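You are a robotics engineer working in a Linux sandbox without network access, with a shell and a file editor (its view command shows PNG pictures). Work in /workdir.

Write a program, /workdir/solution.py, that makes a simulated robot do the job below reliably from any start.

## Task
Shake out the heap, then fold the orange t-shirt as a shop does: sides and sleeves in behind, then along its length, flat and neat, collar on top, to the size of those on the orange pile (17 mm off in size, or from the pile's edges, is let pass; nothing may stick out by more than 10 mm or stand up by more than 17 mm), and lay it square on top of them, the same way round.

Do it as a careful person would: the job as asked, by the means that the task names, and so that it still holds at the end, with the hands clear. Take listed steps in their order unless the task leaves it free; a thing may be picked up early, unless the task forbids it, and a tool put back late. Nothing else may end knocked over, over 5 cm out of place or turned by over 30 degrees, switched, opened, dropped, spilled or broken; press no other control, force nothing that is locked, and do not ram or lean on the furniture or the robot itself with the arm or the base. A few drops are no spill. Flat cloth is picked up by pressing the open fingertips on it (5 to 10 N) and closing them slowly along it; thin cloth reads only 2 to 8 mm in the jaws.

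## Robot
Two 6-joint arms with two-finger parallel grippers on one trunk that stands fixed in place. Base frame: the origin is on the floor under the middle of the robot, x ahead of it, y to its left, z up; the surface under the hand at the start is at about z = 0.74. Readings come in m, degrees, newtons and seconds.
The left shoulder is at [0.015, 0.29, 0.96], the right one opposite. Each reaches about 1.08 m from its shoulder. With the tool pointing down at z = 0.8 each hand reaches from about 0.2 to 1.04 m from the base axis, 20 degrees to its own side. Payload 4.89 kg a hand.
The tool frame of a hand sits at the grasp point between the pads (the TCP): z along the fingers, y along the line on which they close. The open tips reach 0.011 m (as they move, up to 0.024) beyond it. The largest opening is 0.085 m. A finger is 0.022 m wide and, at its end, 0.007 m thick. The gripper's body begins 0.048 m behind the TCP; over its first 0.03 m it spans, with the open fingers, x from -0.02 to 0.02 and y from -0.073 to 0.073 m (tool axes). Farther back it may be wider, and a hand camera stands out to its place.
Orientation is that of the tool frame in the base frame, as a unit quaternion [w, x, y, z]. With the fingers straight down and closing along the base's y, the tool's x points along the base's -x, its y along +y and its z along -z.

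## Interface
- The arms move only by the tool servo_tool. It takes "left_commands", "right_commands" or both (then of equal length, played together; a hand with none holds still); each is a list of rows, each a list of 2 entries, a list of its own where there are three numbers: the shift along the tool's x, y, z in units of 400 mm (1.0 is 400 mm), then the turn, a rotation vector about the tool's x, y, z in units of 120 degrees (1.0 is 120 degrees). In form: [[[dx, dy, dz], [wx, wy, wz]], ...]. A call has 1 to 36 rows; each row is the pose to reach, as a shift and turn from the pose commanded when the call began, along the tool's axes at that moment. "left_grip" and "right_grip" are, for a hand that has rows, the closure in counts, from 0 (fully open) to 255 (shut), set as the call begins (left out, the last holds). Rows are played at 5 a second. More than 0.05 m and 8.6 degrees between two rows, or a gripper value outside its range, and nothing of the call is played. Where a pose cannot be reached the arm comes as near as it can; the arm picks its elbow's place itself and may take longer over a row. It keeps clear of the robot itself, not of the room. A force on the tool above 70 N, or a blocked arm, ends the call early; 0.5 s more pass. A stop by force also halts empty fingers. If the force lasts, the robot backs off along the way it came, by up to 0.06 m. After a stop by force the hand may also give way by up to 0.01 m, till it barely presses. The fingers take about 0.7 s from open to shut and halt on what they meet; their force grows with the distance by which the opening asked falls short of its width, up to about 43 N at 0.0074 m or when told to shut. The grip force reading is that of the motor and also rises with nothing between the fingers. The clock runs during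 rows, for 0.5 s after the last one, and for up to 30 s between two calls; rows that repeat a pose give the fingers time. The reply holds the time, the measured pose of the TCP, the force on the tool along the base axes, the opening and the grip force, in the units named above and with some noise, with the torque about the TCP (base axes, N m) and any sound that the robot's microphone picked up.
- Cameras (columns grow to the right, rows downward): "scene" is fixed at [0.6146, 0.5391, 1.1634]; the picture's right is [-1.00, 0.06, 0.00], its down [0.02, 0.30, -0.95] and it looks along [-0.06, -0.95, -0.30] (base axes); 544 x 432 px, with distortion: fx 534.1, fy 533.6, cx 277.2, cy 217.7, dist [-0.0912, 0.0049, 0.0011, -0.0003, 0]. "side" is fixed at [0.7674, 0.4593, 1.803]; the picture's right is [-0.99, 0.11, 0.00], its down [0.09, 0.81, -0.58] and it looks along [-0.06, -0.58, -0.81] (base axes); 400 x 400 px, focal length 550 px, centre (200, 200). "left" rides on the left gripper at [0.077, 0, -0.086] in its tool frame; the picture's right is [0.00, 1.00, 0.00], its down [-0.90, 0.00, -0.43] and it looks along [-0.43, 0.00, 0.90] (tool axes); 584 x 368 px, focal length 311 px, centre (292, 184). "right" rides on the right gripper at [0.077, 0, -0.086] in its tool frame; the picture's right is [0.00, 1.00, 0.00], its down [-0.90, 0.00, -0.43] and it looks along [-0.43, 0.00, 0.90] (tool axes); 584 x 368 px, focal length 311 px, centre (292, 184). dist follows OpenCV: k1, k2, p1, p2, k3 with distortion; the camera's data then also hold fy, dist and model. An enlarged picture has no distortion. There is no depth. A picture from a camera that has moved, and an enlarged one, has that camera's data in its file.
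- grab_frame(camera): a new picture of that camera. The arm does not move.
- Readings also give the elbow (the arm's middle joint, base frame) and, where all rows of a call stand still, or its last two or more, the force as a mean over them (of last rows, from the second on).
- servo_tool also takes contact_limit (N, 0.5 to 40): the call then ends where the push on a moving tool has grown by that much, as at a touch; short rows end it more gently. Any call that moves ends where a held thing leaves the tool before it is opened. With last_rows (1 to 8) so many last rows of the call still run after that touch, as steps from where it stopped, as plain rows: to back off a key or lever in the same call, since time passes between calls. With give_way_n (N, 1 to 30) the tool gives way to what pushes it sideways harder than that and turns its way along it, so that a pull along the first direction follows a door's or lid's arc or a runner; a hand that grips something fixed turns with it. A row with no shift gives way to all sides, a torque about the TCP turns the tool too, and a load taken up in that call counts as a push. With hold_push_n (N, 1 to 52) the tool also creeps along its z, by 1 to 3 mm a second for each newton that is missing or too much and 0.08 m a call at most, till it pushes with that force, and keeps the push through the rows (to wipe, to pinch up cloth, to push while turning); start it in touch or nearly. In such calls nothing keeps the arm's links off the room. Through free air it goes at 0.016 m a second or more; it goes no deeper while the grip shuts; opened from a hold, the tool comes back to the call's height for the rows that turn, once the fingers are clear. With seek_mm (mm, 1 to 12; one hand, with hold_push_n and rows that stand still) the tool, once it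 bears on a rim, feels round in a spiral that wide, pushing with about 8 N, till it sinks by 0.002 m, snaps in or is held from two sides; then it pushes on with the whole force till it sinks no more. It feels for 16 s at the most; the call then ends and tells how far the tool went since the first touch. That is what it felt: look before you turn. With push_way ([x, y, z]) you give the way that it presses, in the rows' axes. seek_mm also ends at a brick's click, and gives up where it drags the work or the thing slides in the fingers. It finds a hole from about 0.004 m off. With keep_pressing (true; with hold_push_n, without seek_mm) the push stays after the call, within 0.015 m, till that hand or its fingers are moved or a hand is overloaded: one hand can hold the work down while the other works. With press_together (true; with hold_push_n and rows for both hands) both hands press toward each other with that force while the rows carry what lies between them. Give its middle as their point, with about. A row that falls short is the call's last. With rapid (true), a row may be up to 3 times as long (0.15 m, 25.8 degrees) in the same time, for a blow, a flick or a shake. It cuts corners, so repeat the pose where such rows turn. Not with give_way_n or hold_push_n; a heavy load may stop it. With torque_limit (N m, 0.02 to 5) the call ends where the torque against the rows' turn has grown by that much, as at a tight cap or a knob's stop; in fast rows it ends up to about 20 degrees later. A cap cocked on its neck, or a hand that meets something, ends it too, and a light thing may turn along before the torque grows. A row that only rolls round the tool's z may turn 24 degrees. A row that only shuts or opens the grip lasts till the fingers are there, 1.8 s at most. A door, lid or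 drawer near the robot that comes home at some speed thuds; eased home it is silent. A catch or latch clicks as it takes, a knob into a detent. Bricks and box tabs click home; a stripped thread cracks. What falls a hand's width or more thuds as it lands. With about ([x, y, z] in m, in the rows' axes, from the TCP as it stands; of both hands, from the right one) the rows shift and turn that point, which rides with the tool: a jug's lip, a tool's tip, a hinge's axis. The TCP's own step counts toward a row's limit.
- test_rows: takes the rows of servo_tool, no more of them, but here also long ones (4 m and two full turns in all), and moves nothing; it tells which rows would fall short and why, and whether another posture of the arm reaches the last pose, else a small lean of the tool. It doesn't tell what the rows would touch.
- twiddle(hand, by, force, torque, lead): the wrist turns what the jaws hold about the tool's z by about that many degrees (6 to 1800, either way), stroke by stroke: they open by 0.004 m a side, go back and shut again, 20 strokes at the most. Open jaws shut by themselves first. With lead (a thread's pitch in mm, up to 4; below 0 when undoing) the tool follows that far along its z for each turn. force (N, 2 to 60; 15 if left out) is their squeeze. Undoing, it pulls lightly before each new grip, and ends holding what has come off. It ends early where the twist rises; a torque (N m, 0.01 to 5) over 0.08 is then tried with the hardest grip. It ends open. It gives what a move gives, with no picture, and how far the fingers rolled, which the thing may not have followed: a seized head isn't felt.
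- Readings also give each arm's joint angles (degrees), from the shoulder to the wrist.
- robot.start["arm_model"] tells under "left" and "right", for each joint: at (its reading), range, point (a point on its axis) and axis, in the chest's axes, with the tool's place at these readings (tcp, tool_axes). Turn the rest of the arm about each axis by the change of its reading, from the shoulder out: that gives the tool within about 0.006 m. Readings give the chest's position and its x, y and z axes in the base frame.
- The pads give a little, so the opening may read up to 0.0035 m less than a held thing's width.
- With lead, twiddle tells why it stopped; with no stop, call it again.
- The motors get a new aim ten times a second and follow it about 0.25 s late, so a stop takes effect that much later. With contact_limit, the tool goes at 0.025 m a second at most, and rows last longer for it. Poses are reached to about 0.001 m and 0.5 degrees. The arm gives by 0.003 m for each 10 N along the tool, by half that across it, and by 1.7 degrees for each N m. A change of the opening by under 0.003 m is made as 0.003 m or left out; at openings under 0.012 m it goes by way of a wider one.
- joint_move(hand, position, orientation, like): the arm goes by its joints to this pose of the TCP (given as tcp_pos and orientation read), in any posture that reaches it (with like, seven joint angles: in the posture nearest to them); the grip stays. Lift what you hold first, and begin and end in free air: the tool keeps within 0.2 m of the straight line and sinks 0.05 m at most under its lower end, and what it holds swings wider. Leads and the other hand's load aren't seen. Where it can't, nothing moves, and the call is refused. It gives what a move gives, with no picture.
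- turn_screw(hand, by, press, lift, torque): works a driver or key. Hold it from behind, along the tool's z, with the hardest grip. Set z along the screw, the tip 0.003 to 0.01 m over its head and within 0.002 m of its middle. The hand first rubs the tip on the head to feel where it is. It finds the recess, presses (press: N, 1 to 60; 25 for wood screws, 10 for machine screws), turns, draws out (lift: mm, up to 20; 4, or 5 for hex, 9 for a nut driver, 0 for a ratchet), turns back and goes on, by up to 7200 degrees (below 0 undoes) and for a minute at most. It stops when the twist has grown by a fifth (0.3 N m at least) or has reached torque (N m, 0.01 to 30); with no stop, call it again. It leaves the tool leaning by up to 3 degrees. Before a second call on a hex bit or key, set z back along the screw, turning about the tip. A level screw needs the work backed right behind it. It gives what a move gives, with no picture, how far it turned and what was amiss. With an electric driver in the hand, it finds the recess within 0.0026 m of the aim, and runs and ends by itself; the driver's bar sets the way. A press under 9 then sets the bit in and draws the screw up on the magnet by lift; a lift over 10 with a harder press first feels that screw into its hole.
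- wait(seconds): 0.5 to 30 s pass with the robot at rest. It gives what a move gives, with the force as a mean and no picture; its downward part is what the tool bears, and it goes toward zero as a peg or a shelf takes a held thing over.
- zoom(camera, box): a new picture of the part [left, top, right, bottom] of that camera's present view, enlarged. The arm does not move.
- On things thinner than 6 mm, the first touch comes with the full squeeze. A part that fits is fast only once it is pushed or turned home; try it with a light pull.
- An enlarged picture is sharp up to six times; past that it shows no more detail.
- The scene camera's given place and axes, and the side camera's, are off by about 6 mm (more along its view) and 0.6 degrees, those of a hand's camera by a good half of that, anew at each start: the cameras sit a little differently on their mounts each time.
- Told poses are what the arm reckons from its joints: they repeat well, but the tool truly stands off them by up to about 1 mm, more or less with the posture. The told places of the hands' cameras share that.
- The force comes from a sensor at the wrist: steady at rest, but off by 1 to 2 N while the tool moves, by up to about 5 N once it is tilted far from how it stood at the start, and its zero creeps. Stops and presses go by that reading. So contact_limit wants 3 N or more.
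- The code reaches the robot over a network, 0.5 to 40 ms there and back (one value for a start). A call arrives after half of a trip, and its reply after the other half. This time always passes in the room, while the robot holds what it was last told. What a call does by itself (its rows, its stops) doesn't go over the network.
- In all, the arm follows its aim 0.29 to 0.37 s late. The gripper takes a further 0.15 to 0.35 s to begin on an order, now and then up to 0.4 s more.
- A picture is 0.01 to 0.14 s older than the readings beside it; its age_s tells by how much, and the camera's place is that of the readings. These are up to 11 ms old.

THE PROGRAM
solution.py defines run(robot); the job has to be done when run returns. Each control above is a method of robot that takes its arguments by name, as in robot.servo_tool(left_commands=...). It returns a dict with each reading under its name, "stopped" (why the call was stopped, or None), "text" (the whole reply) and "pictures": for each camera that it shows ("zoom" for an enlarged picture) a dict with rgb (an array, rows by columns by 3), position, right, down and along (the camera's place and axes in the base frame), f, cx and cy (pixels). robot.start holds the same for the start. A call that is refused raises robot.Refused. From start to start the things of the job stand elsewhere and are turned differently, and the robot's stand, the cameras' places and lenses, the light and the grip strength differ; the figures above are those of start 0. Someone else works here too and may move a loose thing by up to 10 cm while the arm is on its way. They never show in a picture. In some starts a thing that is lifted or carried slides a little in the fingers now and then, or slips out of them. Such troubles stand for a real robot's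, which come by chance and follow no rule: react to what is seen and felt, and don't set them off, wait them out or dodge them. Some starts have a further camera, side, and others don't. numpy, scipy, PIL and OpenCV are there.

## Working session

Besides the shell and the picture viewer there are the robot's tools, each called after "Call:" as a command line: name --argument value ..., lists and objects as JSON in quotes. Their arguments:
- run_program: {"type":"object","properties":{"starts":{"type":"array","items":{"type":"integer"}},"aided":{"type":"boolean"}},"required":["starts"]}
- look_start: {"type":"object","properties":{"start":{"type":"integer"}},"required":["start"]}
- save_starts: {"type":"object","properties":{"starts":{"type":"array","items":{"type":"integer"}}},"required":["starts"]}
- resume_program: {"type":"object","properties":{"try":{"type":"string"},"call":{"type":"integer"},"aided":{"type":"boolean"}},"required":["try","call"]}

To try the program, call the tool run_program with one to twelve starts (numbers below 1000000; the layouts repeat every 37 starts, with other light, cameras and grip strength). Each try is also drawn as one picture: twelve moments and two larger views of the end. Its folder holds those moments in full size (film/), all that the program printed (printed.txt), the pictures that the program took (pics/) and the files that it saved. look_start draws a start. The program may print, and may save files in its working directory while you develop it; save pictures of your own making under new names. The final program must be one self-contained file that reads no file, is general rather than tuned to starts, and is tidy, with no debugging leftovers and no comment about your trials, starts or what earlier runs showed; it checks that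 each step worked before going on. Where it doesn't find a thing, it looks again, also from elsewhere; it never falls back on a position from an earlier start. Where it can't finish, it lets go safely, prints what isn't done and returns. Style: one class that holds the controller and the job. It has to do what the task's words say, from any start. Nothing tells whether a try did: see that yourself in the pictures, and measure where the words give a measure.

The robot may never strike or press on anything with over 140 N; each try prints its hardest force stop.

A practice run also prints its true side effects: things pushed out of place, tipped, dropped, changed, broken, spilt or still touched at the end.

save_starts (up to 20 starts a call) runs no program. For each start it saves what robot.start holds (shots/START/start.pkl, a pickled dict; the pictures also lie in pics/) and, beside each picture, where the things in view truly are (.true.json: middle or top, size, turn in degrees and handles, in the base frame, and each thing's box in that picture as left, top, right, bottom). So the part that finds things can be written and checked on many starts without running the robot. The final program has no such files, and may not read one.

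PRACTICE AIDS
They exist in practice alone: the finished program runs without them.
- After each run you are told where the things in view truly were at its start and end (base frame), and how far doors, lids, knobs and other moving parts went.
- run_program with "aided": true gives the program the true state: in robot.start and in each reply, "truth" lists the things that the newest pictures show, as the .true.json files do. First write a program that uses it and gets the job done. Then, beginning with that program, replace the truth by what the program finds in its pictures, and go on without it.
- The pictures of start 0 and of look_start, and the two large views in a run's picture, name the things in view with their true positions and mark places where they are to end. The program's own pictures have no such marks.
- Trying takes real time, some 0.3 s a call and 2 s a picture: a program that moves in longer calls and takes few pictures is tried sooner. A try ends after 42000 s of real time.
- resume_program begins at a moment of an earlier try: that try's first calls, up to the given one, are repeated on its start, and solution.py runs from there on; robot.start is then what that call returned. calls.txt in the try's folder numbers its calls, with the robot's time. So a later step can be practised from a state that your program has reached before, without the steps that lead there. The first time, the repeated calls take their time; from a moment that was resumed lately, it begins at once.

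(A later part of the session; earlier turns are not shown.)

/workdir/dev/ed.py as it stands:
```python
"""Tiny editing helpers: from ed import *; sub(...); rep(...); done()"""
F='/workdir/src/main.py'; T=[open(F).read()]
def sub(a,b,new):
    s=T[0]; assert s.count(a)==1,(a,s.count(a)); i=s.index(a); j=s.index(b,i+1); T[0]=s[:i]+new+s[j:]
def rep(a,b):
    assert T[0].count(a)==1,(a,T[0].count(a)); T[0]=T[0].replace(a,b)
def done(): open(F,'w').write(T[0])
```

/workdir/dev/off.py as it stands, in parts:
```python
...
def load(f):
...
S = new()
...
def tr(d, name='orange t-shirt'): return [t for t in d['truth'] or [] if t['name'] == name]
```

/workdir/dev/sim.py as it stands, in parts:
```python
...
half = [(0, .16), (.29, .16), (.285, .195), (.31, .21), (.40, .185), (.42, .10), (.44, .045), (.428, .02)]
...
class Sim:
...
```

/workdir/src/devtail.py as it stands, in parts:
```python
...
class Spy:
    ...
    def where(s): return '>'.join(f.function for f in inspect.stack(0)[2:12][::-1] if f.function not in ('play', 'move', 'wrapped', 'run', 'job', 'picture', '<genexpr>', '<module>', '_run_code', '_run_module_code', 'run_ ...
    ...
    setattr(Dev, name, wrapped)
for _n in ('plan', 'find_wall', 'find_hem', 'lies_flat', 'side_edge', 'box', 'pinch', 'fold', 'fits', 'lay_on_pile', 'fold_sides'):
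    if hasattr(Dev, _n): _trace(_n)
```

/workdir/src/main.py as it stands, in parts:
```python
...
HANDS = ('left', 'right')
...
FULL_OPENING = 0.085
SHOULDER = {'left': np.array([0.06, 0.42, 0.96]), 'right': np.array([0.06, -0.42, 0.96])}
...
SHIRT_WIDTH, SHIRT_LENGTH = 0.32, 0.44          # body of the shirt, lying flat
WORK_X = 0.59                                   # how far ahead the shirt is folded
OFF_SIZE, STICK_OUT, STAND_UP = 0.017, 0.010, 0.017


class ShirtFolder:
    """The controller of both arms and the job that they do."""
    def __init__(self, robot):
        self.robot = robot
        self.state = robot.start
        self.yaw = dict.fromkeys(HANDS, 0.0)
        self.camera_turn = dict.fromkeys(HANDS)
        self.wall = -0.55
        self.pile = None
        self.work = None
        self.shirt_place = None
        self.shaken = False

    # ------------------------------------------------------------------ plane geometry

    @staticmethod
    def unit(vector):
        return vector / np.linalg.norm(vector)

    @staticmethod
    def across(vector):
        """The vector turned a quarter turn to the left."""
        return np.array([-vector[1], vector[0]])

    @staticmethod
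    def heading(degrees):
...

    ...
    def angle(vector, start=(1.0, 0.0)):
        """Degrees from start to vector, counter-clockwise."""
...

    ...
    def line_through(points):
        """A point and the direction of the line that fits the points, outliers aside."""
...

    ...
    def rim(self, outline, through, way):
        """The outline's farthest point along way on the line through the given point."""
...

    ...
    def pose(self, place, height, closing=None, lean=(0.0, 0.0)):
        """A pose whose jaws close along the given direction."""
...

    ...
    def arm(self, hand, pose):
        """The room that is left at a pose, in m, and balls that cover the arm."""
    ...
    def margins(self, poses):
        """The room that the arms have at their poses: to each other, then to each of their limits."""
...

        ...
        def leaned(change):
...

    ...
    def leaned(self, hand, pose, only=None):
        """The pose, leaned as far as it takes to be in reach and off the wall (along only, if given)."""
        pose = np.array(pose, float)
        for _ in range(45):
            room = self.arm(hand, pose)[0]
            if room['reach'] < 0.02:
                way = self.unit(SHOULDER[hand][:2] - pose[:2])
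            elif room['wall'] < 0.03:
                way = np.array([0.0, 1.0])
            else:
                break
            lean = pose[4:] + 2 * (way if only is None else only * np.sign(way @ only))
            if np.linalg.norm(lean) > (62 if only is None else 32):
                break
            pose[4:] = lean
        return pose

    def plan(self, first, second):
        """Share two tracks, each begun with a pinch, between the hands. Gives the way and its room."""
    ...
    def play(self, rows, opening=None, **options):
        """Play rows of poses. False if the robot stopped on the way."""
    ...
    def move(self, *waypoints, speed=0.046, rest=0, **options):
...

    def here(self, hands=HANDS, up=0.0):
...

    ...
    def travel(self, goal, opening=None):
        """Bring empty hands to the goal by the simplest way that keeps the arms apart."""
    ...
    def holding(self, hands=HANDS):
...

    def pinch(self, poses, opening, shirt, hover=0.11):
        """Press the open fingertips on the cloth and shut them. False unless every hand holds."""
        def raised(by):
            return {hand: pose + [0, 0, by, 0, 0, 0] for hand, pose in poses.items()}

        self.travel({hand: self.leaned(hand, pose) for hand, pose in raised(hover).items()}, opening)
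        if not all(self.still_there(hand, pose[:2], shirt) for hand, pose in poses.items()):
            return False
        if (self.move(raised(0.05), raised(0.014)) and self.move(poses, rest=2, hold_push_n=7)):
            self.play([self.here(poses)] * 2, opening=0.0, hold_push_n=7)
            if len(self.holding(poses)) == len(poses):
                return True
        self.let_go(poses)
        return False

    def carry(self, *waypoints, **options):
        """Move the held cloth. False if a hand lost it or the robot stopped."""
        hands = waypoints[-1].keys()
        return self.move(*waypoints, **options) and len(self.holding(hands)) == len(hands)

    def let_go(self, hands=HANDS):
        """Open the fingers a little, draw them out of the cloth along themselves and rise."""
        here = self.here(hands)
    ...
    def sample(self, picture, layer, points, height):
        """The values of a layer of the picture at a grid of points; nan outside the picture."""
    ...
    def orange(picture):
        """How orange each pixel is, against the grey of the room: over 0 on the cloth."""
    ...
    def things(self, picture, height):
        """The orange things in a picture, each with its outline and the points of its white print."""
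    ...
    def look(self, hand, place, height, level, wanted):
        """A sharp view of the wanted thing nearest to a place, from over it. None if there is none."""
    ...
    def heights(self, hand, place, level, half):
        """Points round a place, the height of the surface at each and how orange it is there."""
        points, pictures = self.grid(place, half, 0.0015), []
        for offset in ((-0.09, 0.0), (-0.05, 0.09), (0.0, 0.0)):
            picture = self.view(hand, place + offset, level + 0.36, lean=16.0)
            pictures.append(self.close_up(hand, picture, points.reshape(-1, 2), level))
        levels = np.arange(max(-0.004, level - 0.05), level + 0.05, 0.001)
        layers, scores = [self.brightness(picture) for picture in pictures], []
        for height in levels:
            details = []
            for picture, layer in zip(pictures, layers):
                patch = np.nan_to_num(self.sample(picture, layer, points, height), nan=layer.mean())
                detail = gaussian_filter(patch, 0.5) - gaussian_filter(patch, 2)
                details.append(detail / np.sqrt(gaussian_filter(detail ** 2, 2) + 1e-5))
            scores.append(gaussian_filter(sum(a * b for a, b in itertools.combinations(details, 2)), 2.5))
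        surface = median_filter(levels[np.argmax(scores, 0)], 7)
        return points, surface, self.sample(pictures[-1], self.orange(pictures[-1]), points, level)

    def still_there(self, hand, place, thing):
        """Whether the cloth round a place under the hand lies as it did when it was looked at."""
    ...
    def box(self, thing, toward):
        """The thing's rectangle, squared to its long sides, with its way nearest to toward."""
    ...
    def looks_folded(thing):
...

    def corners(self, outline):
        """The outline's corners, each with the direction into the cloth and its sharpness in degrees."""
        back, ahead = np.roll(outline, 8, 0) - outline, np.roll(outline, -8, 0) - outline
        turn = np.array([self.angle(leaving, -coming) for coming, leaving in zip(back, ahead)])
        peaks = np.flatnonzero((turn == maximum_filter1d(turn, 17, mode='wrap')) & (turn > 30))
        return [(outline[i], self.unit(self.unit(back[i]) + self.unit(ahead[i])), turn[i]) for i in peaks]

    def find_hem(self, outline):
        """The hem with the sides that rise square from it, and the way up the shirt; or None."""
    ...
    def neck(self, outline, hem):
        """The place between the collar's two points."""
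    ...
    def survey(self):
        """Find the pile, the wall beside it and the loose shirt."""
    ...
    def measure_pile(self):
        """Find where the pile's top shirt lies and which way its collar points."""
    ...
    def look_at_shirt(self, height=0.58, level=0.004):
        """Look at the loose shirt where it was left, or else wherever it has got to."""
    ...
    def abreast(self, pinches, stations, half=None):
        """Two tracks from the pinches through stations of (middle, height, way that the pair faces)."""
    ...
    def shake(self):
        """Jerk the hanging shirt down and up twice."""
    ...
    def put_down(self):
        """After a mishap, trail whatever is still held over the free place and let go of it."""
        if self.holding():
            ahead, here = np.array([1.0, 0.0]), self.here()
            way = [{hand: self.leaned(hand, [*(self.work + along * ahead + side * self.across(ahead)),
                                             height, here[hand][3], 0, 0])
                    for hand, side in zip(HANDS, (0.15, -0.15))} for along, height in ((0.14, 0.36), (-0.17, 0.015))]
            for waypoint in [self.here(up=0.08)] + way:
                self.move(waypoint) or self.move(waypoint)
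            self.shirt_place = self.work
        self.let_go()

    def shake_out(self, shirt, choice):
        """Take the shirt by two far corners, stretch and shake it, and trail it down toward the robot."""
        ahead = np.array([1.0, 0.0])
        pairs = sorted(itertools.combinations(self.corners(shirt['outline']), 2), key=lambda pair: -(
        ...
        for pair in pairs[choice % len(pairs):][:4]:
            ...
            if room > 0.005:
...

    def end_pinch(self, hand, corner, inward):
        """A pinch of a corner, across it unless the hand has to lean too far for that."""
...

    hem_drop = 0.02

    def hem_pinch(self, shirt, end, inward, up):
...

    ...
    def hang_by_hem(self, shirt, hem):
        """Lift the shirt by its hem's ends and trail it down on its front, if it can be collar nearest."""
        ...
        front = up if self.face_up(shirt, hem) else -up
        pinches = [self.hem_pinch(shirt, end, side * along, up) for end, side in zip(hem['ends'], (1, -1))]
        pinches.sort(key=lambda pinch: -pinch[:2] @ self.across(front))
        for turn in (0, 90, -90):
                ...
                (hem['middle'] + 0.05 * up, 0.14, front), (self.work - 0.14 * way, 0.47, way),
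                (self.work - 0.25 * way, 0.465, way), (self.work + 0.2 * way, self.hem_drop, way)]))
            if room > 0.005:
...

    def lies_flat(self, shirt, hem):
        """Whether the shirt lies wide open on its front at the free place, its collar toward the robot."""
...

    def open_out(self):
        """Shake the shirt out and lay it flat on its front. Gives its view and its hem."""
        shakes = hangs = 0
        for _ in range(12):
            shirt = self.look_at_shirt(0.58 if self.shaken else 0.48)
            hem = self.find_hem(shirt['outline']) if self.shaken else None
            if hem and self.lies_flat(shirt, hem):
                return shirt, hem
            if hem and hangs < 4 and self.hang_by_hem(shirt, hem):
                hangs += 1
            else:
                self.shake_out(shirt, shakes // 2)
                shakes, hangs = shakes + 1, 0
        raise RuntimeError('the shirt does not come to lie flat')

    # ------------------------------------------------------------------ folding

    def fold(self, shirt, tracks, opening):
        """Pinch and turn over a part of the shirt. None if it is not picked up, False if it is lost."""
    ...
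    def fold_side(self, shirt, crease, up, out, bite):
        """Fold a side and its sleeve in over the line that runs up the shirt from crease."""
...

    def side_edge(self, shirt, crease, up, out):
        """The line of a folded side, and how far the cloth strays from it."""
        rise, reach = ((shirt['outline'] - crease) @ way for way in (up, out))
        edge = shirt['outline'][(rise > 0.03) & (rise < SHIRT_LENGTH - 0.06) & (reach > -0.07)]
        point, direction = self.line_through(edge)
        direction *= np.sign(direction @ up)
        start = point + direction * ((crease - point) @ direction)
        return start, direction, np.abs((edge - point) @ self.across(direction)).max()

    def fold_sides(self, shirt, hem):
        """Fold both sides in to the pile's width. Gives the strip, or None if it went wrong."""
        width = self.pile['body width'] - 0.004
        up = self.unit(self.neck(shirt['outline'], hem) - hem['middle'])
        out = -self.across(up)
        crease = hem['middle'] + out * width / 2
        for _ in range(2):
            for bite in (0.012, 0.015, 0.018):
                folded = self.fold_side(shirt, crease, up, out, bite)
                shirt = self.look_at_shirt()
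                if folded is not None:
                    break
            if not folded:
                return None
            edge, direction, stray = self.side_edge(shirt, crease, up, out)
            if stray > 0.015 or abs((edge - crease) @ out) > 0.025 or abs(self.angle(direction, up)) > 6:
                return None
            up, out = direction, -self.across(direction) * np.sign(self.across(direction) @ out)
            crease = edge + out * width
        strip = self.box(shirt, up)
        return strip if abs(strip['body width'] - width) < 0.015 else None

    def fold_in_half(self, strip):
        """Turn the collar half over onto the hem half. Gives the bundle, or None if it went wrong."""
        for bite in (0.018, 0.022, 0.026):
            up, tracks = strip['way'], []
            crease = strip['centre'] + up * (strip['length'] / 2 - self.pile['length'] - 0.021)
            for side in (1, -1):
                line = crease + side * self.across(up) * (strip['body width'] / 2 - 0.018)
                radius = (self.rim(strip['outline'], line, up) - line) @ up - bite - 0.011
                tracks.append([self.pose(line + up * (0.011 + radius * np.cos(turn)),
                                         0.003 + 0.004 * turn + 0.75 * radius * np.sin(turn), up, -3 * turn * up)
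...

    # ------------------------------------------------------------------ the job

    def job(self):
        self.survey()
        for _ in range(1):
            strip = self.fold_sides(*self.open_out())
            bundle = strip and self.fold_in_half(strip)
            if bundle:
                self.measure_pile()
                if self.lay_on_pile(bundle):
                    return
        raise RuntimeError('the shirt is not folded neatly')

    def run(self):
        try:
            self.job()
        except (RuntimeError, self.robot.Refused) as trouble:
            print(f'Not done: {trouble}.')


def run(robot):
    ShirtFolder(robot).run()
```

View /tmp/a.png

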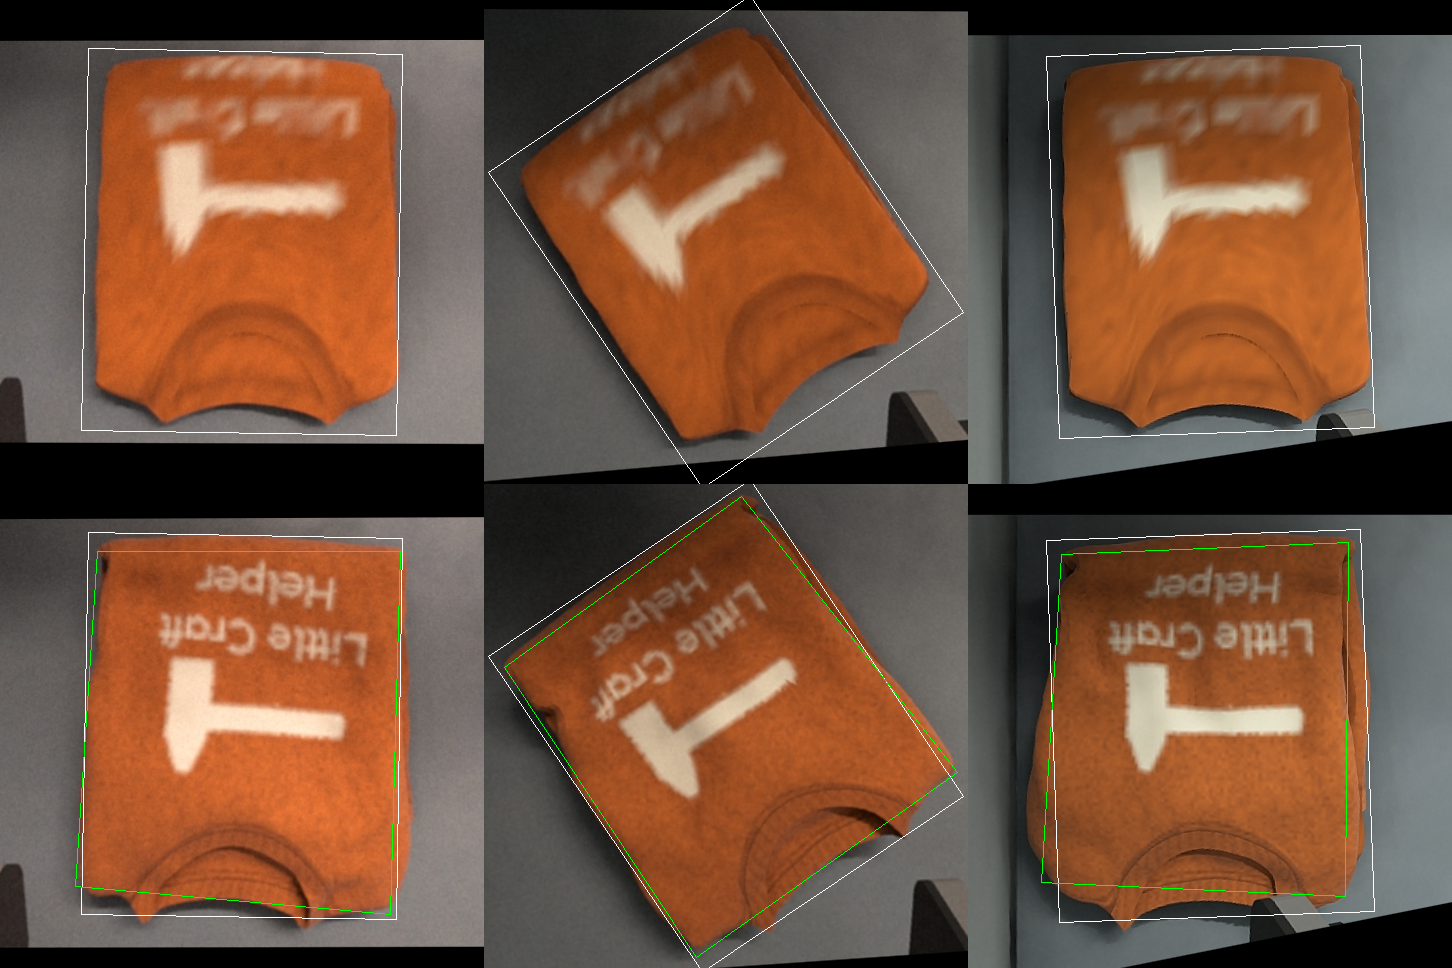

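```bash
cd /workdir && cat > dev/fin.py <<'E'
import sys; sys.path.insert(0,'/workdir/dev')
from off import *
import os
def prof(o,c,w,zs):
    a=S.across(w); rise=(o-c)@w; side=(o-c)@a; out=[]
    for z in zs:
        m=np.abs(rise-z)<0.004; out.append((side[m].min(),side[m].max()) if m.any() else (0,0))
    return np.array(out)*1000,rise.min()*1000,rise.max()*1000
if __name__=='__main__':
  for r in sorted(sum((glob.glob('/workdir/runs/'+g) for g in sys.argv[1].split(',')),[])):
    fe=sorted(glob.glob(r+'/*look_<module>.pkl')); fs=sorted(glob.glob(r+'/*look_foldsides.pkl')); fh=sorted(glob.glob(r+'/*look_foldinhalf.pkl'))
    if not fe or not fh: continue
    st=S.box(load(fs[-1])['thing'],np.array([-1.,0])); p,_,_=prof(st['outline'],st['centre'],st['way'],[-.19,-.1,0,.06,.12,.16])
    b=S.box(load(fh[-1])['thing'],np.array([1.,0])); q,_,_=prof(b['outline'],b['centre'],b['way'],[-.09,-.04,0,.04,.07])
    d=load(fe[-1]); P=d['pile']; T=sorted(tr(d,'folded orange t-shirt'),key=lambda t:-t['centre'][2]); c,w=np.array(T[0]['centre'][:2]),S.heading(T[0]['yaw']+90)
    t=min(S.things(d['pic'],P['top']+0.012),key=lambda t:np.linalg.norm(t['middle']-c)); e,lo,hi=prof(t['outline'],c,w,[-.09,-.04,0,.04,.07])
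    print(os.path.basename(r)[:14].ljust(14),'strip',np.diff(p).ravel().round().astype(int),'bundle',np.diff(q).ravel().round().astype(int),'%.0f'%(b['length']*1000),'end',np.diff(e).ravel().round().astype(int),'%.0f'%(hi-lo),'| %.0f %.0f  %.0f %.0f'%(lo,hi,e.min(),e.max()))
E
python3 dev/fin.py '011_*,012_*'; cd runs; python3 - <<'E'
import cv2,glob,numpy as np
ims=[]
for r in ('012_start32','012_start16','012_start3'):
    print(r,[f.split('/')[-1] for f in sorted(glob.glob(r+'/film/*'))])
E
grep -h 'lay_on_pile>carry' 012_start*/log.txt | cut -c1-50
```

```text
011_start13    strip [172 181 176 169 167 165] bundle [182 189 187 184 177] 218 end [186 199 206 207 212] 216 | -115 101  -106 106
011_start2     strip [168 174 170 165 170 171] bundle [175 180 180 180 172] 230 end [188 193 196 189 172] 245 | -146 98  -105 90
011_start31    strip [159 175 175 172 172 171] bundle [179 183 180 171 162] 225 end [184 195 201 209 204] 220 | -117 103  -97 112
011_start7     strip [171 171 171 168 165 165] bundle [177 183 187 187 183] 210 end [190 199 207 210 173] 232 | -133 99  -99 112
012_start16    strip [179 180 170 171 172 174] bundle [179 189 191 188 161] 244 end [184 193 202 203 199] 236 | -110 126  -112 93
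012_start3     strip [185 186 178 172 170 169] bundle [185 187 187 191 162] 236 end [185 190 196 200 199] 237 | -115 122  -97 103
012_start30    strip [167 177 174 175 181 180] bundle [179 182 183 176 174] 239 end [187 193 199 201 204] 236 | -115 121  -101 103
012_start32    strip [170 173 169 164 164 166] bundle [175 175 176 175 154] 234 end [176 190 200 202 200] 235 | -115 120  -111 96
012_start4     strip [170 181 178 174 177 179] bundle [181 180 175 177 171] 239 end [180 187 192 198 196] 239 | -115 124  -92 105
012_start32 ['00_0s.png', '01_19s.png', '02_36s.png', '03_56s.png', '04_74s.png', '05_92s.png', '06_122s.png', '07_144s.png', '08_174s.png', '09_196s.png', '10_220s.png', '11_243s.png']
012_start16 ['00_0s.png', '01_19s.png', '02_38s.png', '03_57s.png', '04_80s.png', '05_99s.png', '06_118s.png', '07_140s.png', '08_168s.png', '09_190s.png', '10_214s.png', '11_236s.png']
012_start3 ['00_0s.png', '01_20s.png', '02_41s.png', '03_59s.png', '04_77s.png', '05_96s.png', '06_112s.png', '07_132s.png', '08_159s.png', '09_187s.png', '10_205s.png', '11_226s.png']
#137 [lay_on_pile>carry] t=184.4 real=2599 l [0.67
#138 [lay_on_pile>carry] t=188.2 real=2733 l [0.45
#129 [lay_on_pile>carry] t=181.5 real=2554 l [0.54
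#130 [lay_on_pile>carry] t=185.2 real=2662 l [0.32
#133 [lay_on_pile>carry] t=181.8 real=2593 l [0.57
#134 [lay_on_pile>carry] t=185.5 real=2734 l [0.38
#137 [lay_on_pile>carry] t=190.6 real=2705 l [0.66
#138 [lay_on_pile>carry] t=194.4 real=2839 l [0.44
#129 [lay_on_pile>carry] t=188.9 real=2725 l [0.66
#130 [lay_on_pile>carry] t=192.6 real=2846 l [0.43
```

```bash
cd /workdir && cat > /tmp/v.py <<'E'
import sys; sys.path.insert(0,'/workdir/dev')
from off import *
import sim
for n in range(37):
    r=sim.Sim(n); S.wall=r.wall+0.008
    end=r.pc-r.pw*0.088; a=S.across(r.pw); out=[]
    for along,h in ((0.228,0.30),(0.13,0.185),(0,0.07)):
        p=end+along*r.pw+0.072*a*np.sign(a@(M.SHOULDER['left'][:2]-end))
        q=S.leaned('left',S.pose(p,h,r.pw)); out.append('%3.0f/%2.0f'%(1000*S.arm('left',q)[0]['reach'],np.linalg.norm(q[4:])))
    print(n,r.pc.round(2),'%4.0f'%S.angle(r.pw),'wall',r.wall,*out)
E
python3 /tmp/v.py
```

```text
0 [ 0.47 -0.39]   16 wall -0.592  22/ 8  51/ 0 100/ 0
1 [ 0.43 -0.37]   -1 wall -0.636  23/10  66/ 0 152/ 0
2 [ 0.44 -0.26]   17 wall -0.592  97/ 0 177/ 0 236/ 0
3 [ 0.41 -0.28]   -1 wall -0.59  53/ 0 152/ 0 244/ 0
4 [ 0.52 -0.43]   -7 wall -0.642  22/32  29/12  73/ 0
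5 [ 0.42 -0.43]   -9 wall -0.594  25/22  26/ 2 113/ 0
6 [ 0.54 -0.36]  -32 wall -0.592  20/36  27/10 122/ 0
7 [ 0.43 -0.54]  -13 wall -0.784  21/48  23/24  27/ 4
8 [ 0.6  -0.62]   22 wall -0.792 -20/60   8/60  12/60
9 [ 0.52 -0.46]   23 wall -0.638  24/20  20/ 8  23/ 2
10 [ 0.6  -0.39]   25 wall -0.594  29/20  23/ 6  36/ 0
11 [ 0.49 -0.4 ]   10 wall -0.592  27/16  27/ 0  92/ 0
12 [ 0.44 -0.5 ]  -16 wall -0.742  24/42  24/18  44/ 0
13 [ 0.66 -0.42]  -10 wall -0.64  15/60  28/30  29/ 4
14 [ 0.51 -0.44]   -9 wall -0.59  26/34  27/12  72/ 0
15 [ 0.51 -0.4 ]    1 wall -0.588  22/22  26/ 4  94/ 0
16 [ 0.55 -0.48]   11 wall -0.64  20/36  22/20  27/ 8
17 [ 0.48 -0.38]  -17 wall -0.694  29/26  24/ 2 134/ 0
18 [ 0.41 -0.26]    5 wall -0.586  83/ 0 178/ 0 259/ 0
19 [ 0.55 -0.4 ]   30 wall -0.594  26/12  27/ 2  41/ 0
20 [ 0.49 -0.43]   28 wall -0.686  29/12  27/ 2  35/ 0
21 [ 0.43 -0.37]  -25 wall -0.694  21/20  40/ 0 170/ 0
22 [ 0.38 -0.4 ]   13 wall -0.592  27/ 2  85/ 0 130/ 0
23 [ 0.46 -0.4 ]    0 wall -0.69  23/16  34/ 0 119/ 0
24 [ 0.36 -0.35]    5 wall -0.59  43/ 0 125/ 0 190/ 0
25 [ 0.5  -0.37]   18 wall -0.582  28/ 8  58/ 0 108/ 0
26 [ 0.47 -0.56]   33 wall -0.79  27/28  23/22  20/24
27 [ 0.45 -0.36]   -1 wall -0.646  26/10  70/ 0 159/ 0
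28 [ 0.46 -0.39]   -1 wall -0.586  23/16  37/ 0 124/ 0
29 [ 0.47 -0.42]   30 wall -0.592  28/ 6  43/ 0  56/ 0
30 [ 0.5  -0.39]   34 wall -0.584  22/ 2  54/ 0  63/ 0
31 [ 0.42 -0.32]  -31 wall -0.586  22/14  77/ 0 218/ 0
32 [ 0.54 -0.51]    2 wall -0.646  22/46  26/26  22/ 8
33 [ 0.47 -0.43]  -13 wall -0.686  28/30  29/ 8  98/ 0
34 [ 0.41 -0.51]   11 wall -0.738  24/24  29/12  24/ 2
35 [ 0.36 -0.3 ]   -6 wall -0.588  57/ 0 159/ 0 254/ 0
36 [ 0.54 -0.47]   13 wall -0.694  25/30  22/14  20/ 2
```

```bash
cd /workdir && cat > /tmp/v.py <<'E'
import sys; sys.path.insert(0,'/workdir/dev')
from off import *
from scipy.ndimage import median_filter
for r in sorted(glob.glob('/workdir/runs/01[12]_*')):
    for f in sorted(glob.glob(r+'/*heights.pkl'))[1:]:
        d=load(f); P=d['pile']; pts,H=d['result'][:2]
        if np.linalg.norm(pts.mean((0,1))-P['centre'])>0.03: continue
        own=np.abs((pts-P['centre'])@np.array([P['way'],S.across(P['way'])]).T); m=(own<[0.098,0.07]).all(-1)
        a=median_filter(H,11)[m]-P['top']
        print(r[-13:],'top',P['top'],'max %.0f p99 %.0f med %.0f'%(a.max()*1e3,np.percentile(a,99)*1e3,np.median(a)*1e3),'true %.0f'%(1e3*(tr(d)[0]['top_z']-0.782)))
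E
python3 /tmp/v.py
```

```text
ns/011_start1 top 0.038000000000000006 max 7 p99 6 med 0 true -2
s/011_start13 top 0.037000000000000005 max 42 p99 41 med 31 true 35
ns/011_start2 top 0.026 max 39 p99 39 med 32 true 34
s/011_start29 top 0.031000000000000003 max 9 p99 6 med -1 true 5
s/011_start31 top 0.033 max 47 p99 47 med 33 true 40
ns/011_start7 top 0.031000000000000003 max 55 p99 48 med 32 true 47
s/012_start16 top 0.043 max 58 p99 40 med 30 true 35
s/012_start16 top 0.043 max 58 p99 35 med 28 true 30
ns/012_start3 top 0.037000000000000005 max 43 p99 42 med 31 true 36
ns/012_start3 top 0.037000000000000005 max 42 p99 34 med 29 true 29
s/012_start30 top 0.029 max 43 p99 40 med 31 true 38
s/012_start30 top 0.029 max 35 p99 35 med 28 true 29
s/012_start32 top 0.039999999999999994 max 41 p99 40 med 33 true 36
s/012_start32 top 0.039999999999999994 max 35 p99 35 med 30 true 30
ns/012_start4 top 0.040999999999999995 max 41 p99 40 med 33 true 35
ns/012_start4 top 0.040999999999999995 max 38 p99 37 med 30 true 33
```

```bash
cd /workdir && cp src/main.py src/main_012.py && PYTHONPATH=dev python3 - <<'E'
from ed import *
rep("OFF_SIZE, STICK_OUT, STAND_UP = 0.017, 0.010, 0.017\n",
    "OFF_SIZE, STAND_UP = 0.017, 0.017                # what the job lets pass\n".replace("0.017                #","0.017               #")
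    +"SPREAD = 0.018                                  # by how much a bundle widens when it is hung and laid\n"
    +"PATIENCE = 1200                                 # seconds after which no new attempt is begun\n")
rep("        self.shaken = False\n", "        self.shaken = False\n        self.last_held = []\n")
rep("""            if np.linalg.norm(lean) > (62 if only is None else 32):""",
    """            if np.linalg.norm(lean) > (32 if only is not None else 62 if pose[2] < 0.15 else 80):""")
sub("    def pinch(self, poses", "    def carry(self", '''    def pinch(self, poses, opening, shirt, hover=0.11):
        """Press the open fingertips on the cloth and shut them. False unless every hand holds."""
        def raised(by):
            return {hand: pose + [0, 0, by, 0, 0, 0] for hand, pose in poses.items()}

        self.travel({hand: self.leaned(hand, pose) for hand, pose in raised(hover).items()}, opening)
        if not all(self.still_there(hand, pose[:2], shirt) for hand, pose in poses.items()):
            return False
        unstopped = self.move(raised(0.05))
        free = {hand: self.state[hand + '_ft_force'][2] for hand in poses}
        unstopped = unstopped and self.move(raised(0.014)) and self.move(poses, rest=2, hold_push_n=7)
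        for _ in range(4):
            if unstopped and any(self.state[hand + '_ft_force'][2] - free[hand] < 3 for hand in poses):
                unstopped = self.play([self.here(poses)] * 4, hold_push_n=7)
        if unstopped:
            self.play([self.here(poses)] * 2, opening=0.0, hold_push_n=7)
            if len(self.holding(poses)) == len(poses):
                return True
        self.let_go(poses)
        return False

''')
rep('''    def corners(self, outline):''','''    def off_pile(self, points):
        """How far points lie outside the pile's rectangle."""
        pile = self.pile
        own = np.abs((points - pile['centre']) @ np.array([pile['way'], self.across(pile['way'])]).T)
        return (own - [pile['length'] / 2, pile['width'] / 2]).max(-1)

    def corners(self, outline):''')
sub("    def shake_out(self", "    def end_pinch(", '''    def fetch(self, shirt, choice):
        """Lift the shirt by one end, away from the pile, and trail it down on the free place."""
        corners = sorted(self.corners(shirt['outline']), key=lambda corner: -self.off_pile(corner[0]))
        corner, inward, _ = corners[choice % len(corners)]
        hand, other = HANDS if corner[1] > 0 else HANDS[::-1]
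        pinch = self.end_pinch(hand, corner, inward)
        pinch[3] = (pinch[3] + 90) % 180 - 90
        if self.off_pile(corner) < 0.05:
            pinch[2] += self.pile['top'] + 0.02
        self.travel({other: self.aside(other)})
        if self.pinch({hand: self.leaned(hand, pinch, self.heading(pinch[3]))}, 0.045, shirt):
            stations = ((shirt['middle'], 0.5), (self.work + [0.15, 0], 0.5), (self.work + [0.15, 0], 0.3),
                        (self.work - [0.15, 0], 0.02))
            self.carry(*({hand: self.leaned(hand, [*place, height, pinch[3], 0, 0])} for place, height in stations))
            self.shirt_place = self.work
            self.let_go([hand])

    def shake_out(self, shirt, choice):
        """Take the shirt by two far corners, stretch and shake it, and trail it down toward the robot."""
        def promise(pair):
            just_held = all(any(np.linalg.norm(corner - place) < 0.06 for place in self.last_held)
                            for corner, _, _ in pair)
            return (min(np.linalg.norm(pair[0][0] - pair[1][0]), 0.5) - 0.3 * just_held
                    + 2e-4 * sum(min(sharpness, 85) for _, _, sharpness in pair))

        ahead = np.array([1.0, 0.0])
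        pairs = sorted(itertools.combinations(self.corners(shirt['outline']), 2), key=promise, reverse=True)
        for pair in pairs[choice:choice + 4]:
            pair = sorted(pair, key=lambda corner: -corner[0][1])
            pinches = [self.end_pinch(hand, corner, inward) for hand, (corner, inward, _) in zip(HANDS, pair)]
            middle, gap = (pinches[0][:2] + pinches[1][:2]) / 2, pinches[0][:2] - pinches[1][:2]
            start, wide = max(np.linalg.norm(gap) / 2, 0.12), max(np.linalg.norm(gap) / 2, 0.215)
            way, room = self.plan(*self.abreast(pinches, [
                (middle + 0.15 * (self.work - middle), 0.15, -self.across(self.unit(gap)), start),
                (self.work + 0.12 * ahead, 0.42, ahead, start), (self.work + 0.12 * ahead, 0.42, ahead, wide),
                (self.work + 0.2 * ahead, 0.35, ahead, wide), (self.work - 0.19 * ahead, 0.015, ahead, wide)]))
            if room > 0.005:
                break
        else:
            self.fetch(shirt, choice)
            return False
        if not self.pinch(way[0], 0.045, shirt, hover=0.15):
            return False
        if self.carry(*way[1:3]):
            self.move(way[3], contact_limit=5)
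            slack = {hand: (pose - way[3][hand]) * [0, 1, 0, 0, 0, 0] for hand, pose in self.here().items()}
            if (len(self.holding()) == 2 and self.shake()
                    and self.carry(*({hand: poses[hand] + slack[hand] for hand in HANDS} for poses in way[4:]))):
                self.shaken, self.shirt_place = True, self.work - 0.03 * ahead
                self.last_held = [pose[:2] for pose in self.here().values()]
                self.let_go()
                return True
        self.put_down()
        return False

''')
sub("    hem_drop = 0.02", "    @staticmethod\n    def face_up", "")
rep("""        pinches = [self.hem_pinch(shirt, end, side * along, up) for end, side in zip(hem['ends'], (1, -1))]
""","""        pinches = [self.pose(self.rim(shirt['outline'], end + 0.017 * up, -inward) + 0.012 * inward, 0.003, inward)
                   for end, inward in zip(hem['ends'], (along, -along))]
""")
rep("self.hem_drop, way)","0.012, way)")
rep("""                self.shirt_place = self.work
                self.let_go()
            else:""","""                self.shirt_place, self.last_held = self.work, []
                self.let_go()
            else:""")
sub("    def open_out(self):", "    # ------------------------------------------------------------------ folding", '''    def open_out(self):
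        """Shake the shirt out and lay it flat on its front. Gives its view and its hem."""
        misses = hangs = 0
        while self.state['time_s'] < PATIENCE:
            shirt = self.look_at_shirt(0.58 if self.shaken else 0.48)
            hem = self.find_hem(shirt['outline']) if self.shaken else None
            if self.off_pile(shirt['outline']).min() < 0.005 and self.off_pile(shirt['middle']) < 0.08:
                self.fetch(shirt, misses)
                misses += 1
            elif hem and self.lies_flat(shirt, hem):
                return shirt, hem
            elif hem and hangs < 3 and self.hang_by_hem(shirt, hem):
                hangs += 1
            else:
                misses, hangs = 0 if self.shake_out(shirt, misses // 2 % 4) else misses + 1, 0
        raise RuntimeError('the shirt does not come to lie flat')

''')
sub("    def side_edge(self", "    # ------------------------------------------------------------------ the job", '''    def side_edge(self, shirt, crease, up, out):
        """The line of a folded side, as its start and its way up; None unless it is straight and in place."""
        rise, reach = ((shirt['outline'] - crease) @ way for way in (up, out))
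        side = (rise > 0.03) & (rise < SHIRT_LENGTH - 0.06) & (reach > -0.07)
        if side.sum() < 140:
            return None
        point, direction = self.line_through(shirt['outline'][side & (rise > 0.09)])
        direction *= np.sign(direction @ up)
        stray = (shirt['outline'][side] - point) @ self.across(direction) * (self.across(up) @ out)
        start = point + direction * ((crease - point) @ direction)
        if (stray.max() < 0.012 and stray.min() > -0.03
                and abs((start - crease) @ out) < 0.025 and abs(self.angle(direction, up)) < 6):
            return start, direction

    def fold_sides(self, shirt, hem):
        """Fold both sides in to the pile's width. Gives the strip, or None if it went wrong."""
        width = self.pile['body width'] - SPREAD
        up = self.unit(self.neck(shirt['outline'], hem) - hem['middle'])
        out = -self.across(up)
        crease = hem['middle'] + out * width / 2
        for _ in range(2):
            for bite in (0.012, 0.015, 0.018):
                folded = self.fold_side(shirt, crease, up, out, bite)
                before, shirt = shirt, self.look_at_shirt()
                if folded is not None:
                    break
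                crease = crease + shirt['middle'] - before['middle']
            edge = folded and self.side_edge(shirt, crease, up, out)
            if not edge:
                return None
            up, out = edge[1], -self.across(edge[1]) * np.sign(self.across(edge[1]) @ out)
            crease = edge[0] + out * width
        strip = self.box(shirt, up)
        return strip if abs(strip['body width'] - width) < 0.015 else None

    def fold_in_half(self, strip):
        """Turn the collar half over onto the hem half. False if it went wrong."""
        for bite in (0.018, 0.022, 0.026):
            up, tracks = strip['way'], []
            crease = strip['centre'] + up * (strip['length'] / 2 - self.pile['length'] - 0.017)
            for side in (1, -1):
                line = crease + side * self.across(up) * (strip['body width'] / 2 - 0.016)
                radius = (self.rim(strip['outline'], line, up) - line) @ up - bite - 0.011
                tracks.append([self.pose(line + up * (0.011 + radius * np.cos(turn)),
                                         0.003 + 0.004 * turn + 0.75 * radius * np.sin(turn), up, -3 * turn * up)
                               for turn in np.linspace(0, np.pi, 19)])
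            folded = self.fold(strip, tracks, 0.046)
            if folded is not None:
                self.shirt_place = crease - up * self.pile['length'] / 2
                return folded
            strip = self.box(self.look_at_shirt(), up)
        return False

    def look_at_bundle(self):
        """The folded shirt on the table; None unless it lies print up and has about the pile's size."""
        shirt = self.look_at_shirt(0.42, 0.015)
        if not (self.looks_folded(shirt) and shirt['print area'] > 1e-3):
            return None
        bundle = self.box(shirt, np.array([1.0, 0.0]))
        way = bundle['way']
        if not (-0.012 < bundle['length'] - self.pile['length'] < 0.028
                and -0.028 < bundle['width'] - self.pile['width'] < 0.012
                and (bundle['centre'] - bundle['print'].mean(0)) @ way > 0):
            return None
        aside = self.across(way) * (bundle['body width'] / 2 - 0.018)
        return {**bundle, 'base': 0.0,
                'fold': [self.rim(bundle['outline'], bundle['centre'] + side * aside, -way) for side in (1, -1)]}

    # ------------------------------------------------------------------ onto the pile

    def move_bundle(self, bundle, centre, collar, base):
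        """Hang the bundle from its fold and trail it down round a centre, its collar end first."""
        way, left = bundle['way'], self.across(bundle['way'])
        pinches = [self.pose(place + 0.008 * way, bundle['base'] + 0.008, way, tilt * left)
                   for place, tilt in zip(bundle['fold'], (24, 14))]
        middle = (pinches[0][:2] + pinches[1][:2]) / 2
        end = centre - collar * (self.pile['length'] / 2 - 0.022)
        stations = [(middle + 0.05 * way, bundle['base'] + 0.1, way),
                    (middle + 0.1 * way, self.pile['top'] + 0.26, way),
                    (end + 0.228 * collar, self.pile['top'] + 0.26, collar)]
        stations += [(end + along * collar, base + height, collar)
                     for along, height in ((0.13, 0.145), (0.03, 0.05), (0.0, 0.034))]
        poses, room = self.plan(*self.abreast(pinches, stations))
        if room < -0.005:
            raise RuntimeError('the pile is out of reach')
        if not self.pinch(poses[0], 0.05, bundle):
            return False
        if not (self.carry(*poses[1:4], speed=0.035, rest=3) and self.carry(*poses[4:], speed=0.025, rest=1)):
            self.put_down()
            return False
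        self.move(self.here(up=-0.02), contact_limit=3)
        self.let_go()
        return True

    def look_at_stack(self):
        """The pile with the shirt on it, seen as one thing."""
        stack = self.look('right', self.pile['middle'], self.pile['top'] + 0.38, self.pile['top'] + 0.018,
                          lambda thing: True)
        if stack is None:
            raise RuntimeError('the pile is not to be seen')
        return self.box(stack, self.pile['way'])

    def lies_square(self, stack):
        """Whether the shirt lies print up and, with the pile under it, is no larger than the pile alone."""
        return (stack['print area'] > 1e-3 and (stack['centre'] - stack['print'].mean(0)) @ stack['way'] > 0
                and all(stack[size] - self.pile[size] < OFF_SIZE + 0.003 for size in ('length', 'width')))

    def pat_flat(self, stack):
        """Press down what stands up from the shirt on the pile. False if something still does."""
        axes = np.array([stack['way'], self.across(stack['way'])])
        for pats in (5, 3, 0):
            points, surface = self.heights('right', stack['centre'], self.pile['top'] + 0.02, 0.12)
            inner = (np.abs((points - stack['centre']) @ axes.T) < [0.098, 0.068]).all(-1)
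            points, rise = points[inner], median_filter(surface, 11)[inner] - self.pile['top']
            usual, highest = np.percentile(rise, (50, 99))
            if highest < 0.036:
                break
            for _ in range(pats):
                place, height = points[rise.argmax()], min(rise.max(), highest)
                self.pat(place, self.pile['top'] + height)
                rise = np.where(np.linalg.norm(points - place, axis=1) < 0.05, usual - 0.005, rise)
        return highest - usual < STAND_UP

    def pat(self, place, height):
        over = self.leaned('right', self.pose(place, height + 0.04))
        self.travel({'right': over}, 0.012)
        self.move({'right': over - [0, 0, 0.05, 0, 0, 0]}, speed=0.015, rest=3, hold_push_n=12)
        self.move({'right': over}, speed=0.02)

    def take_back(self, stack):
        """Lift the shirt off the pile by its fold and lay it on the free place again."""
        way = self.pile['way']
        fold = self.pile['centre'] - way * (self.pile['length'] / 2 + 0.003)
        aside = self.across(way) * (self.pile['width'] / 2 - 0.022)
        laid = {**stack, 'way': way, 'base': self.pile['top'] + 0.006, 'fold': [fold + aside, fold - aside]}
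        self.shirt_place = self.work + [0.08, 0.0]
        any(self.move_bundle(laid, self.shirt_place, np.array([1.0, 0.0]), 0.0) for _ in range(2))

''')
rep("""        \"\"\"Points round a place, the height of the surface at each and how orange it is there.\"\"\"""",
    """        \"\"\"Points round a place and the height of the surface at each, from three views.\"\"\"""")
rep("""        surface = median_filter(levels[np.argmax(scores, 0)], 7)
        return points, surface, self.sample(pictures[-1], self.orange(pictures[-1]), points, level)
""","""        return points, median_filter(levels[np.argmax(scores, 0)], 7)
""")
sub("    def job(self):", "def run(robot):", '''    def job(self):
        """Fold the shirt and lay it on the pile; a step that fails is done again from as far back as needed."""
        self.survey()
        bundle = None
        while self.state['time_s'] < PATIENCE:
            if bundle is None:
                strip = self.fold_sides(*self.open_out())
                if not (strip and self.fold_in_half(strip)):
                    continue
            else:
                self.measure_pile()
                if self.move_bundle(bundle, self.pile['centre'], self.pile['way'], self.pile['top']):
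                    stack = self.look_at_stack()
                    if self.lies_square(stack) and self.pat_flat(stack):
                        return
                    if self.state['time_s'] > PATIENCE / 2:
                        raise RuntimeError('the shirt lies on the pile, but not square and flat')
                    self.take_back(stack)
            bundle = self.look_at_bundle()
        raise RuntimeError('the shirt is not folded and laid on the pile')

    def clear_hands(self):
        if self.holding():
            self.put_down()
        self.travel({hand: self.aside(hand) for hand in HANDS}, FULL_OPENING)

    def run(self):
        for step in (self.job, self.clear_hands):
            try:
                step()
            except (RuntimeError, self.robot.Refused) as trouble:
                print(f'Not done: {trouble}.')


''')
done()
E
grep -n "fits\|lay_on_pile" src/main.py dev/sim.py src/devtail.py; sed -i "s/'fits', 'lay_on_pile', 'fold_sides'/'look_at_bundle', 'move_bundle', 'fold_sides', 'lies_square', 'pat_flat', 'shake_out', 'fetch', 'hang_by_hem'/" src/devtail.py; OMP_NUM_THREADS=1 python3 dev/sim.py 8 ; OMP_NUM_THREADS=1 python3 dev/sim.py 0
```

```text
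src/main.py:69:        """A point and the direction of the line that fits the points, outliers aside."""
src/devtail.py:55:for _n in ('plan', 'find_wall', 'find_hem', 'lies_flat', 'side_edge', 'box', 'pinch', 'fold', 'fits', 'lay_on_pile', 'fold_sides'):
L8 FAIL the pile is out of reach in ['move_bundle'] t=153 calls=129 pics=45 cpu=9 ext [0.208 0.454] [0.473 0.692] cal {'left': [-0.08, 0.0], 'right': [-0.14, 0.05]}
L0 ok t=186 calls=163 pics=58 cpu=12 ext [-0.097 -0.084] [0.135 0.083] cal {'left': [0.1, 0.02], 'right': [0.08, -0.06]}
```

```bash
cd /workdir && cat > /tmp/v.py <<'E'
import sys; sys.path.insert(0,'/workdir/dev')
from off import *
import sim,off
r=sim.Sim(8); s=off.M.ShirtFolder(r); P=s.plan; last=[]
def plan(*a):
    x=P(*a); last[:]=[a,x]; return x
s.plan=plan
try: s.job()
except RuntimeError as e: print(e)
pickle.dump((last,s.wall),open('/tmp/l8.pkl','wb'))
np.set_printoptions(precision=3,suppress=True,linewidth=200)
print(last[1][1],s.wall)
for p in last[1][0]: print(p['left'],p['right'],s.margins(p))
E
OMP_NUM_THREADS=1 python3 /tmp/v.py
```

```text
the pile is out of reach
-0.015254356808448888 -0.8012067739817808
[  0.602   0.106   0.008 -91.247   0.511  23.463] [  0.599  -0.027   0.008 -91.247   0.192   8.816] [0.02  0.357 0.194 0.892 0.051 0.242 0.122 0.449 0.067]
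[  0.652   0.105   0.1   -91.282  -0.484  25.171] [  0.649  -0.028   0.1   -91.282   1.595  10.826] [0.02  0.303 0.192 0.891 0.14  0.176 0.124 0.443 0.158]
[  0.702   0.104   0.296 -91.282  -0.484  25.171] [  0.699  -0.029   0.296 -91.282   1.595  10.826] [0.02  0.186 0.191 0.89  0.165 0.069 0.128 0.437 0.165]
[  0.705  -0.51    0.296 -68.388 -40.62   61.024] [  0.754  -0.633   0.296 -68.388   0.305  13.997] [ 0.049 -0.015  0.33   0.282  0.165  0.143  0.27   0.091  0.165]
[  0.614  -0.546   0.181 -68.388 -31.967  59.488] [  0.663  -0.669   0.181 -68.388   0.305  13.997] [0.048 0.005 0.338 0.246 0.126 0.266 0.283 0.071 0.165]
[  0.521  -0.583   0.086 -68.388 -24.153  57.702] [  0.57   -0.706   0.086 -68.388   0.305  13.997] [0.047 0.008 0.347 0.209 0.042 0.369 0.3   0.057 0.14 ]
[  0.493  -0.594   0.07  -68.388 -22.242  57.596] [  0.542  -0.717   0.07  -68.388   0.305  13.997] [0.046 0.007 0.35  0.198 0.028 0.394 0.305 0.055 0.124]
```

```bash
cd /workdir && PYTHONPATH=dev python3 - <<'E'
from ed import *
sub("        stations = [(middle + 0.05 * way, bundle['base']", "        if not self.pinch(poses[0], 0.05, bundle):", '''        for short in (0.0, 0.008, 0.016, 0.024):
            stations = [(middle + 0.05 * way, bundle['base'] + 0.1, way),
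                        (middle + 0.1 * way, self.pile['top'] + 0.26, way),
                        (end + 0.228 * collar + short * self.unit(SHOULDER['left'][:2] - end),
                         self.pile['top'] + 0.26, collar)]
            stations += [(end + along * collar, base + height, collar)
                         for along, height in ((0.13, 0.145), (0.03, 0.05), (0.0, 0.034))]
            poses, room = self.plan(*self.abreast(pinches, stations))
            if room > 0:
                break
        else:
            raise RuntimeError('the pile is out of reach')
''')
done()
E
OMP_NUM_THREADS=1 python3 /tmp/v.py; (OMP_NUM_THREADS=1 python3 dev/sim.py | cut -c1-150 | grep -v '^L[0-9]* ok' | head -30)
```

```text
0.01993724353755184 -0.8012067739817808
[  0.602   0.106   0.008 -91.247   0.511  23.463] [  0.599  -0.027   0.008 -91.247   0.192   8.816] [0.02  0.357 0.194 0.892 0.051 0.242 0.122 0.449 0.067]
[  0.652   0.105   0.1   -91.282  -0.484  25.171] [  0.649  -0.028   0.1   -91.282   1.595  10.826] [0.02  0.303 0.192 0.891 0.14  0.176 0.124 0.443 0.158]
[  0.702   0.104   0.296 -91.282  -0.484  25.171] [  0.699  -0.029   0.296 -91.282   1.595  10.826] [0.02  0.186 0.191 0.89  0.165 0.069 0.128 0.437 0.165]
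[  0.699  -0.495   0.296 -68.388 -40.772  60.993] [  0.748  -0.618   0.296 -68.388   0.305  13.997] [0.049 0.001 0.33  0.297 0.165 0.151 0.268 0.103 0.165]
[  0.614  -0.546   0.181 -68.388 -31.967  59.488] [  0.663  -0.669   0.181 -68.388   0.305  13.997] [0.048 0.005 0.338 0.246 0.126 0.266 0.283 0.071 0.165]
[  0.521  -0.583   0.086 -68.388 -24.153  57.702] [  0.57   -0.706   0.086 -68.388   0.305  13.997] [0.047 0.008 0.347 0.209 0.042 0.369 0.3   0.057 0.14 ]
[  0.493  -0.594   0.07  -68.388 -22.242  57.596] [  0.542  -0.717   0.07  -68.388   0.305  13.997] [0.046 0.007 0.35  0.198 0.028 0.394 0.305 0.055 0.124]
L6 FAIL the shirt lies on the pile, but not square and flat in [] t=618 calls=449 pics=126 cpu=26 ext [-0.097 -0.086] [0.137 0.091] cal {'left': [-0.3
   pinch off cloth take_back><genexpr>>move_bundle>pinch left
   pinch off cloth take_back><genexpr>>move_bundle>pinch right
   pinch off cloth take_back><genexpr>>move_bundle>pinch left
   pinch off cloth take_back><genexpr>>move_bundle>pinch right
   pinch off cloth take_back><genexpr>>move_bundle>pinch left
   pinch off cloth take_back><genexpr>>move_bundle>pinch right
   pinch off cloth take_back><genexpr>>move_bundle>pinch left
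   pinch off cloth take_back><genexpr>>move_bundle>pinch right
   tight 141 move_bundle [-0.007  0.061  0.02   0.094] [ 0.69 -0.48  1.04] [ 0.75 -0.61  1.06]
   tight 142 move_bundle [-0.005  0.161  0.046  0.045] [ 0.49 -0.57  0.82] [ 0.54 -0.71  0.83]
   tight 143 move_bundle [-0.004  0.39   0.046  0.045] [ 0.49 -0.57  0.8 ] [ 0.54 -0.71  0.81]
   tight 144 move_bundle>let_go [-0.004  0.39   0.046  0.045] [ 0.49 -0.57  0.8 ] [ 0.54 -0.71  0.81]
   tight 145 move_bundle>let_go [0.006 0.361 0.054 0.047] [ 0.48 -0.55  0.9 ] [ 0.54 -0.7   0.92]
   tight 27 open_out>shake_out>pinch [0.008 0.091 0.035 0.205] [ 0.7  -0.23  0.82] [ 0.87 -0.35  0.82]
L14 FAIL the shirt lies on the pile, but not square and flat in [] t=633 calls=503 pics=156 cpu=31 ext [-0.096 -0.087] [0.135 0.086] cal {'left': [-0.
   pinch off cloth take_back><genexpr>>move_bundle>pinch left
   pinch off cloth take_back><genexpr>>move_bundle>pinch right
   pinch off cloth take_back><genexpr>>move_bundle>pinch left
   pinch off cloth take_back><genexpr>>move_bundle>pinch right
   pinch off cloth take_back><genexpr>>move_bundle>pinch left
   pinch off cloth take_back><genexpr>>move_bundle>pinch right
   pinch off cloth take_back><genexpr>>move_bundle>pinch left
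   pinch off cloth take_back><genexpr>>move_bundle>pinch right
   tight 161 take_back><genexpr>>move_bundle>pinch>travel [ 0.123  0.224 -0.001  0.04 ] [ 0.43 -0.42  0.92] [ 0.46 -0.56  0.92]
   pinch off cloth take_back><genexpr>>move_bundle>pinch left
   pinch off cloth take_back><genexpr>>move_bundle>pinch right
   tight 210 take_back><genexpr>>move_bundle>pinch>travel [ 0.123  0.224 -0.001  0.04 ] [ 0.43 -0.42  0.92] [ 0.46 -0.56  0.92]
   pinch off cloth take_back><genexpr>>move_bundle>pinch left
   pinch off cloth take_back><genexpr>>move_bundle>pinch right
```

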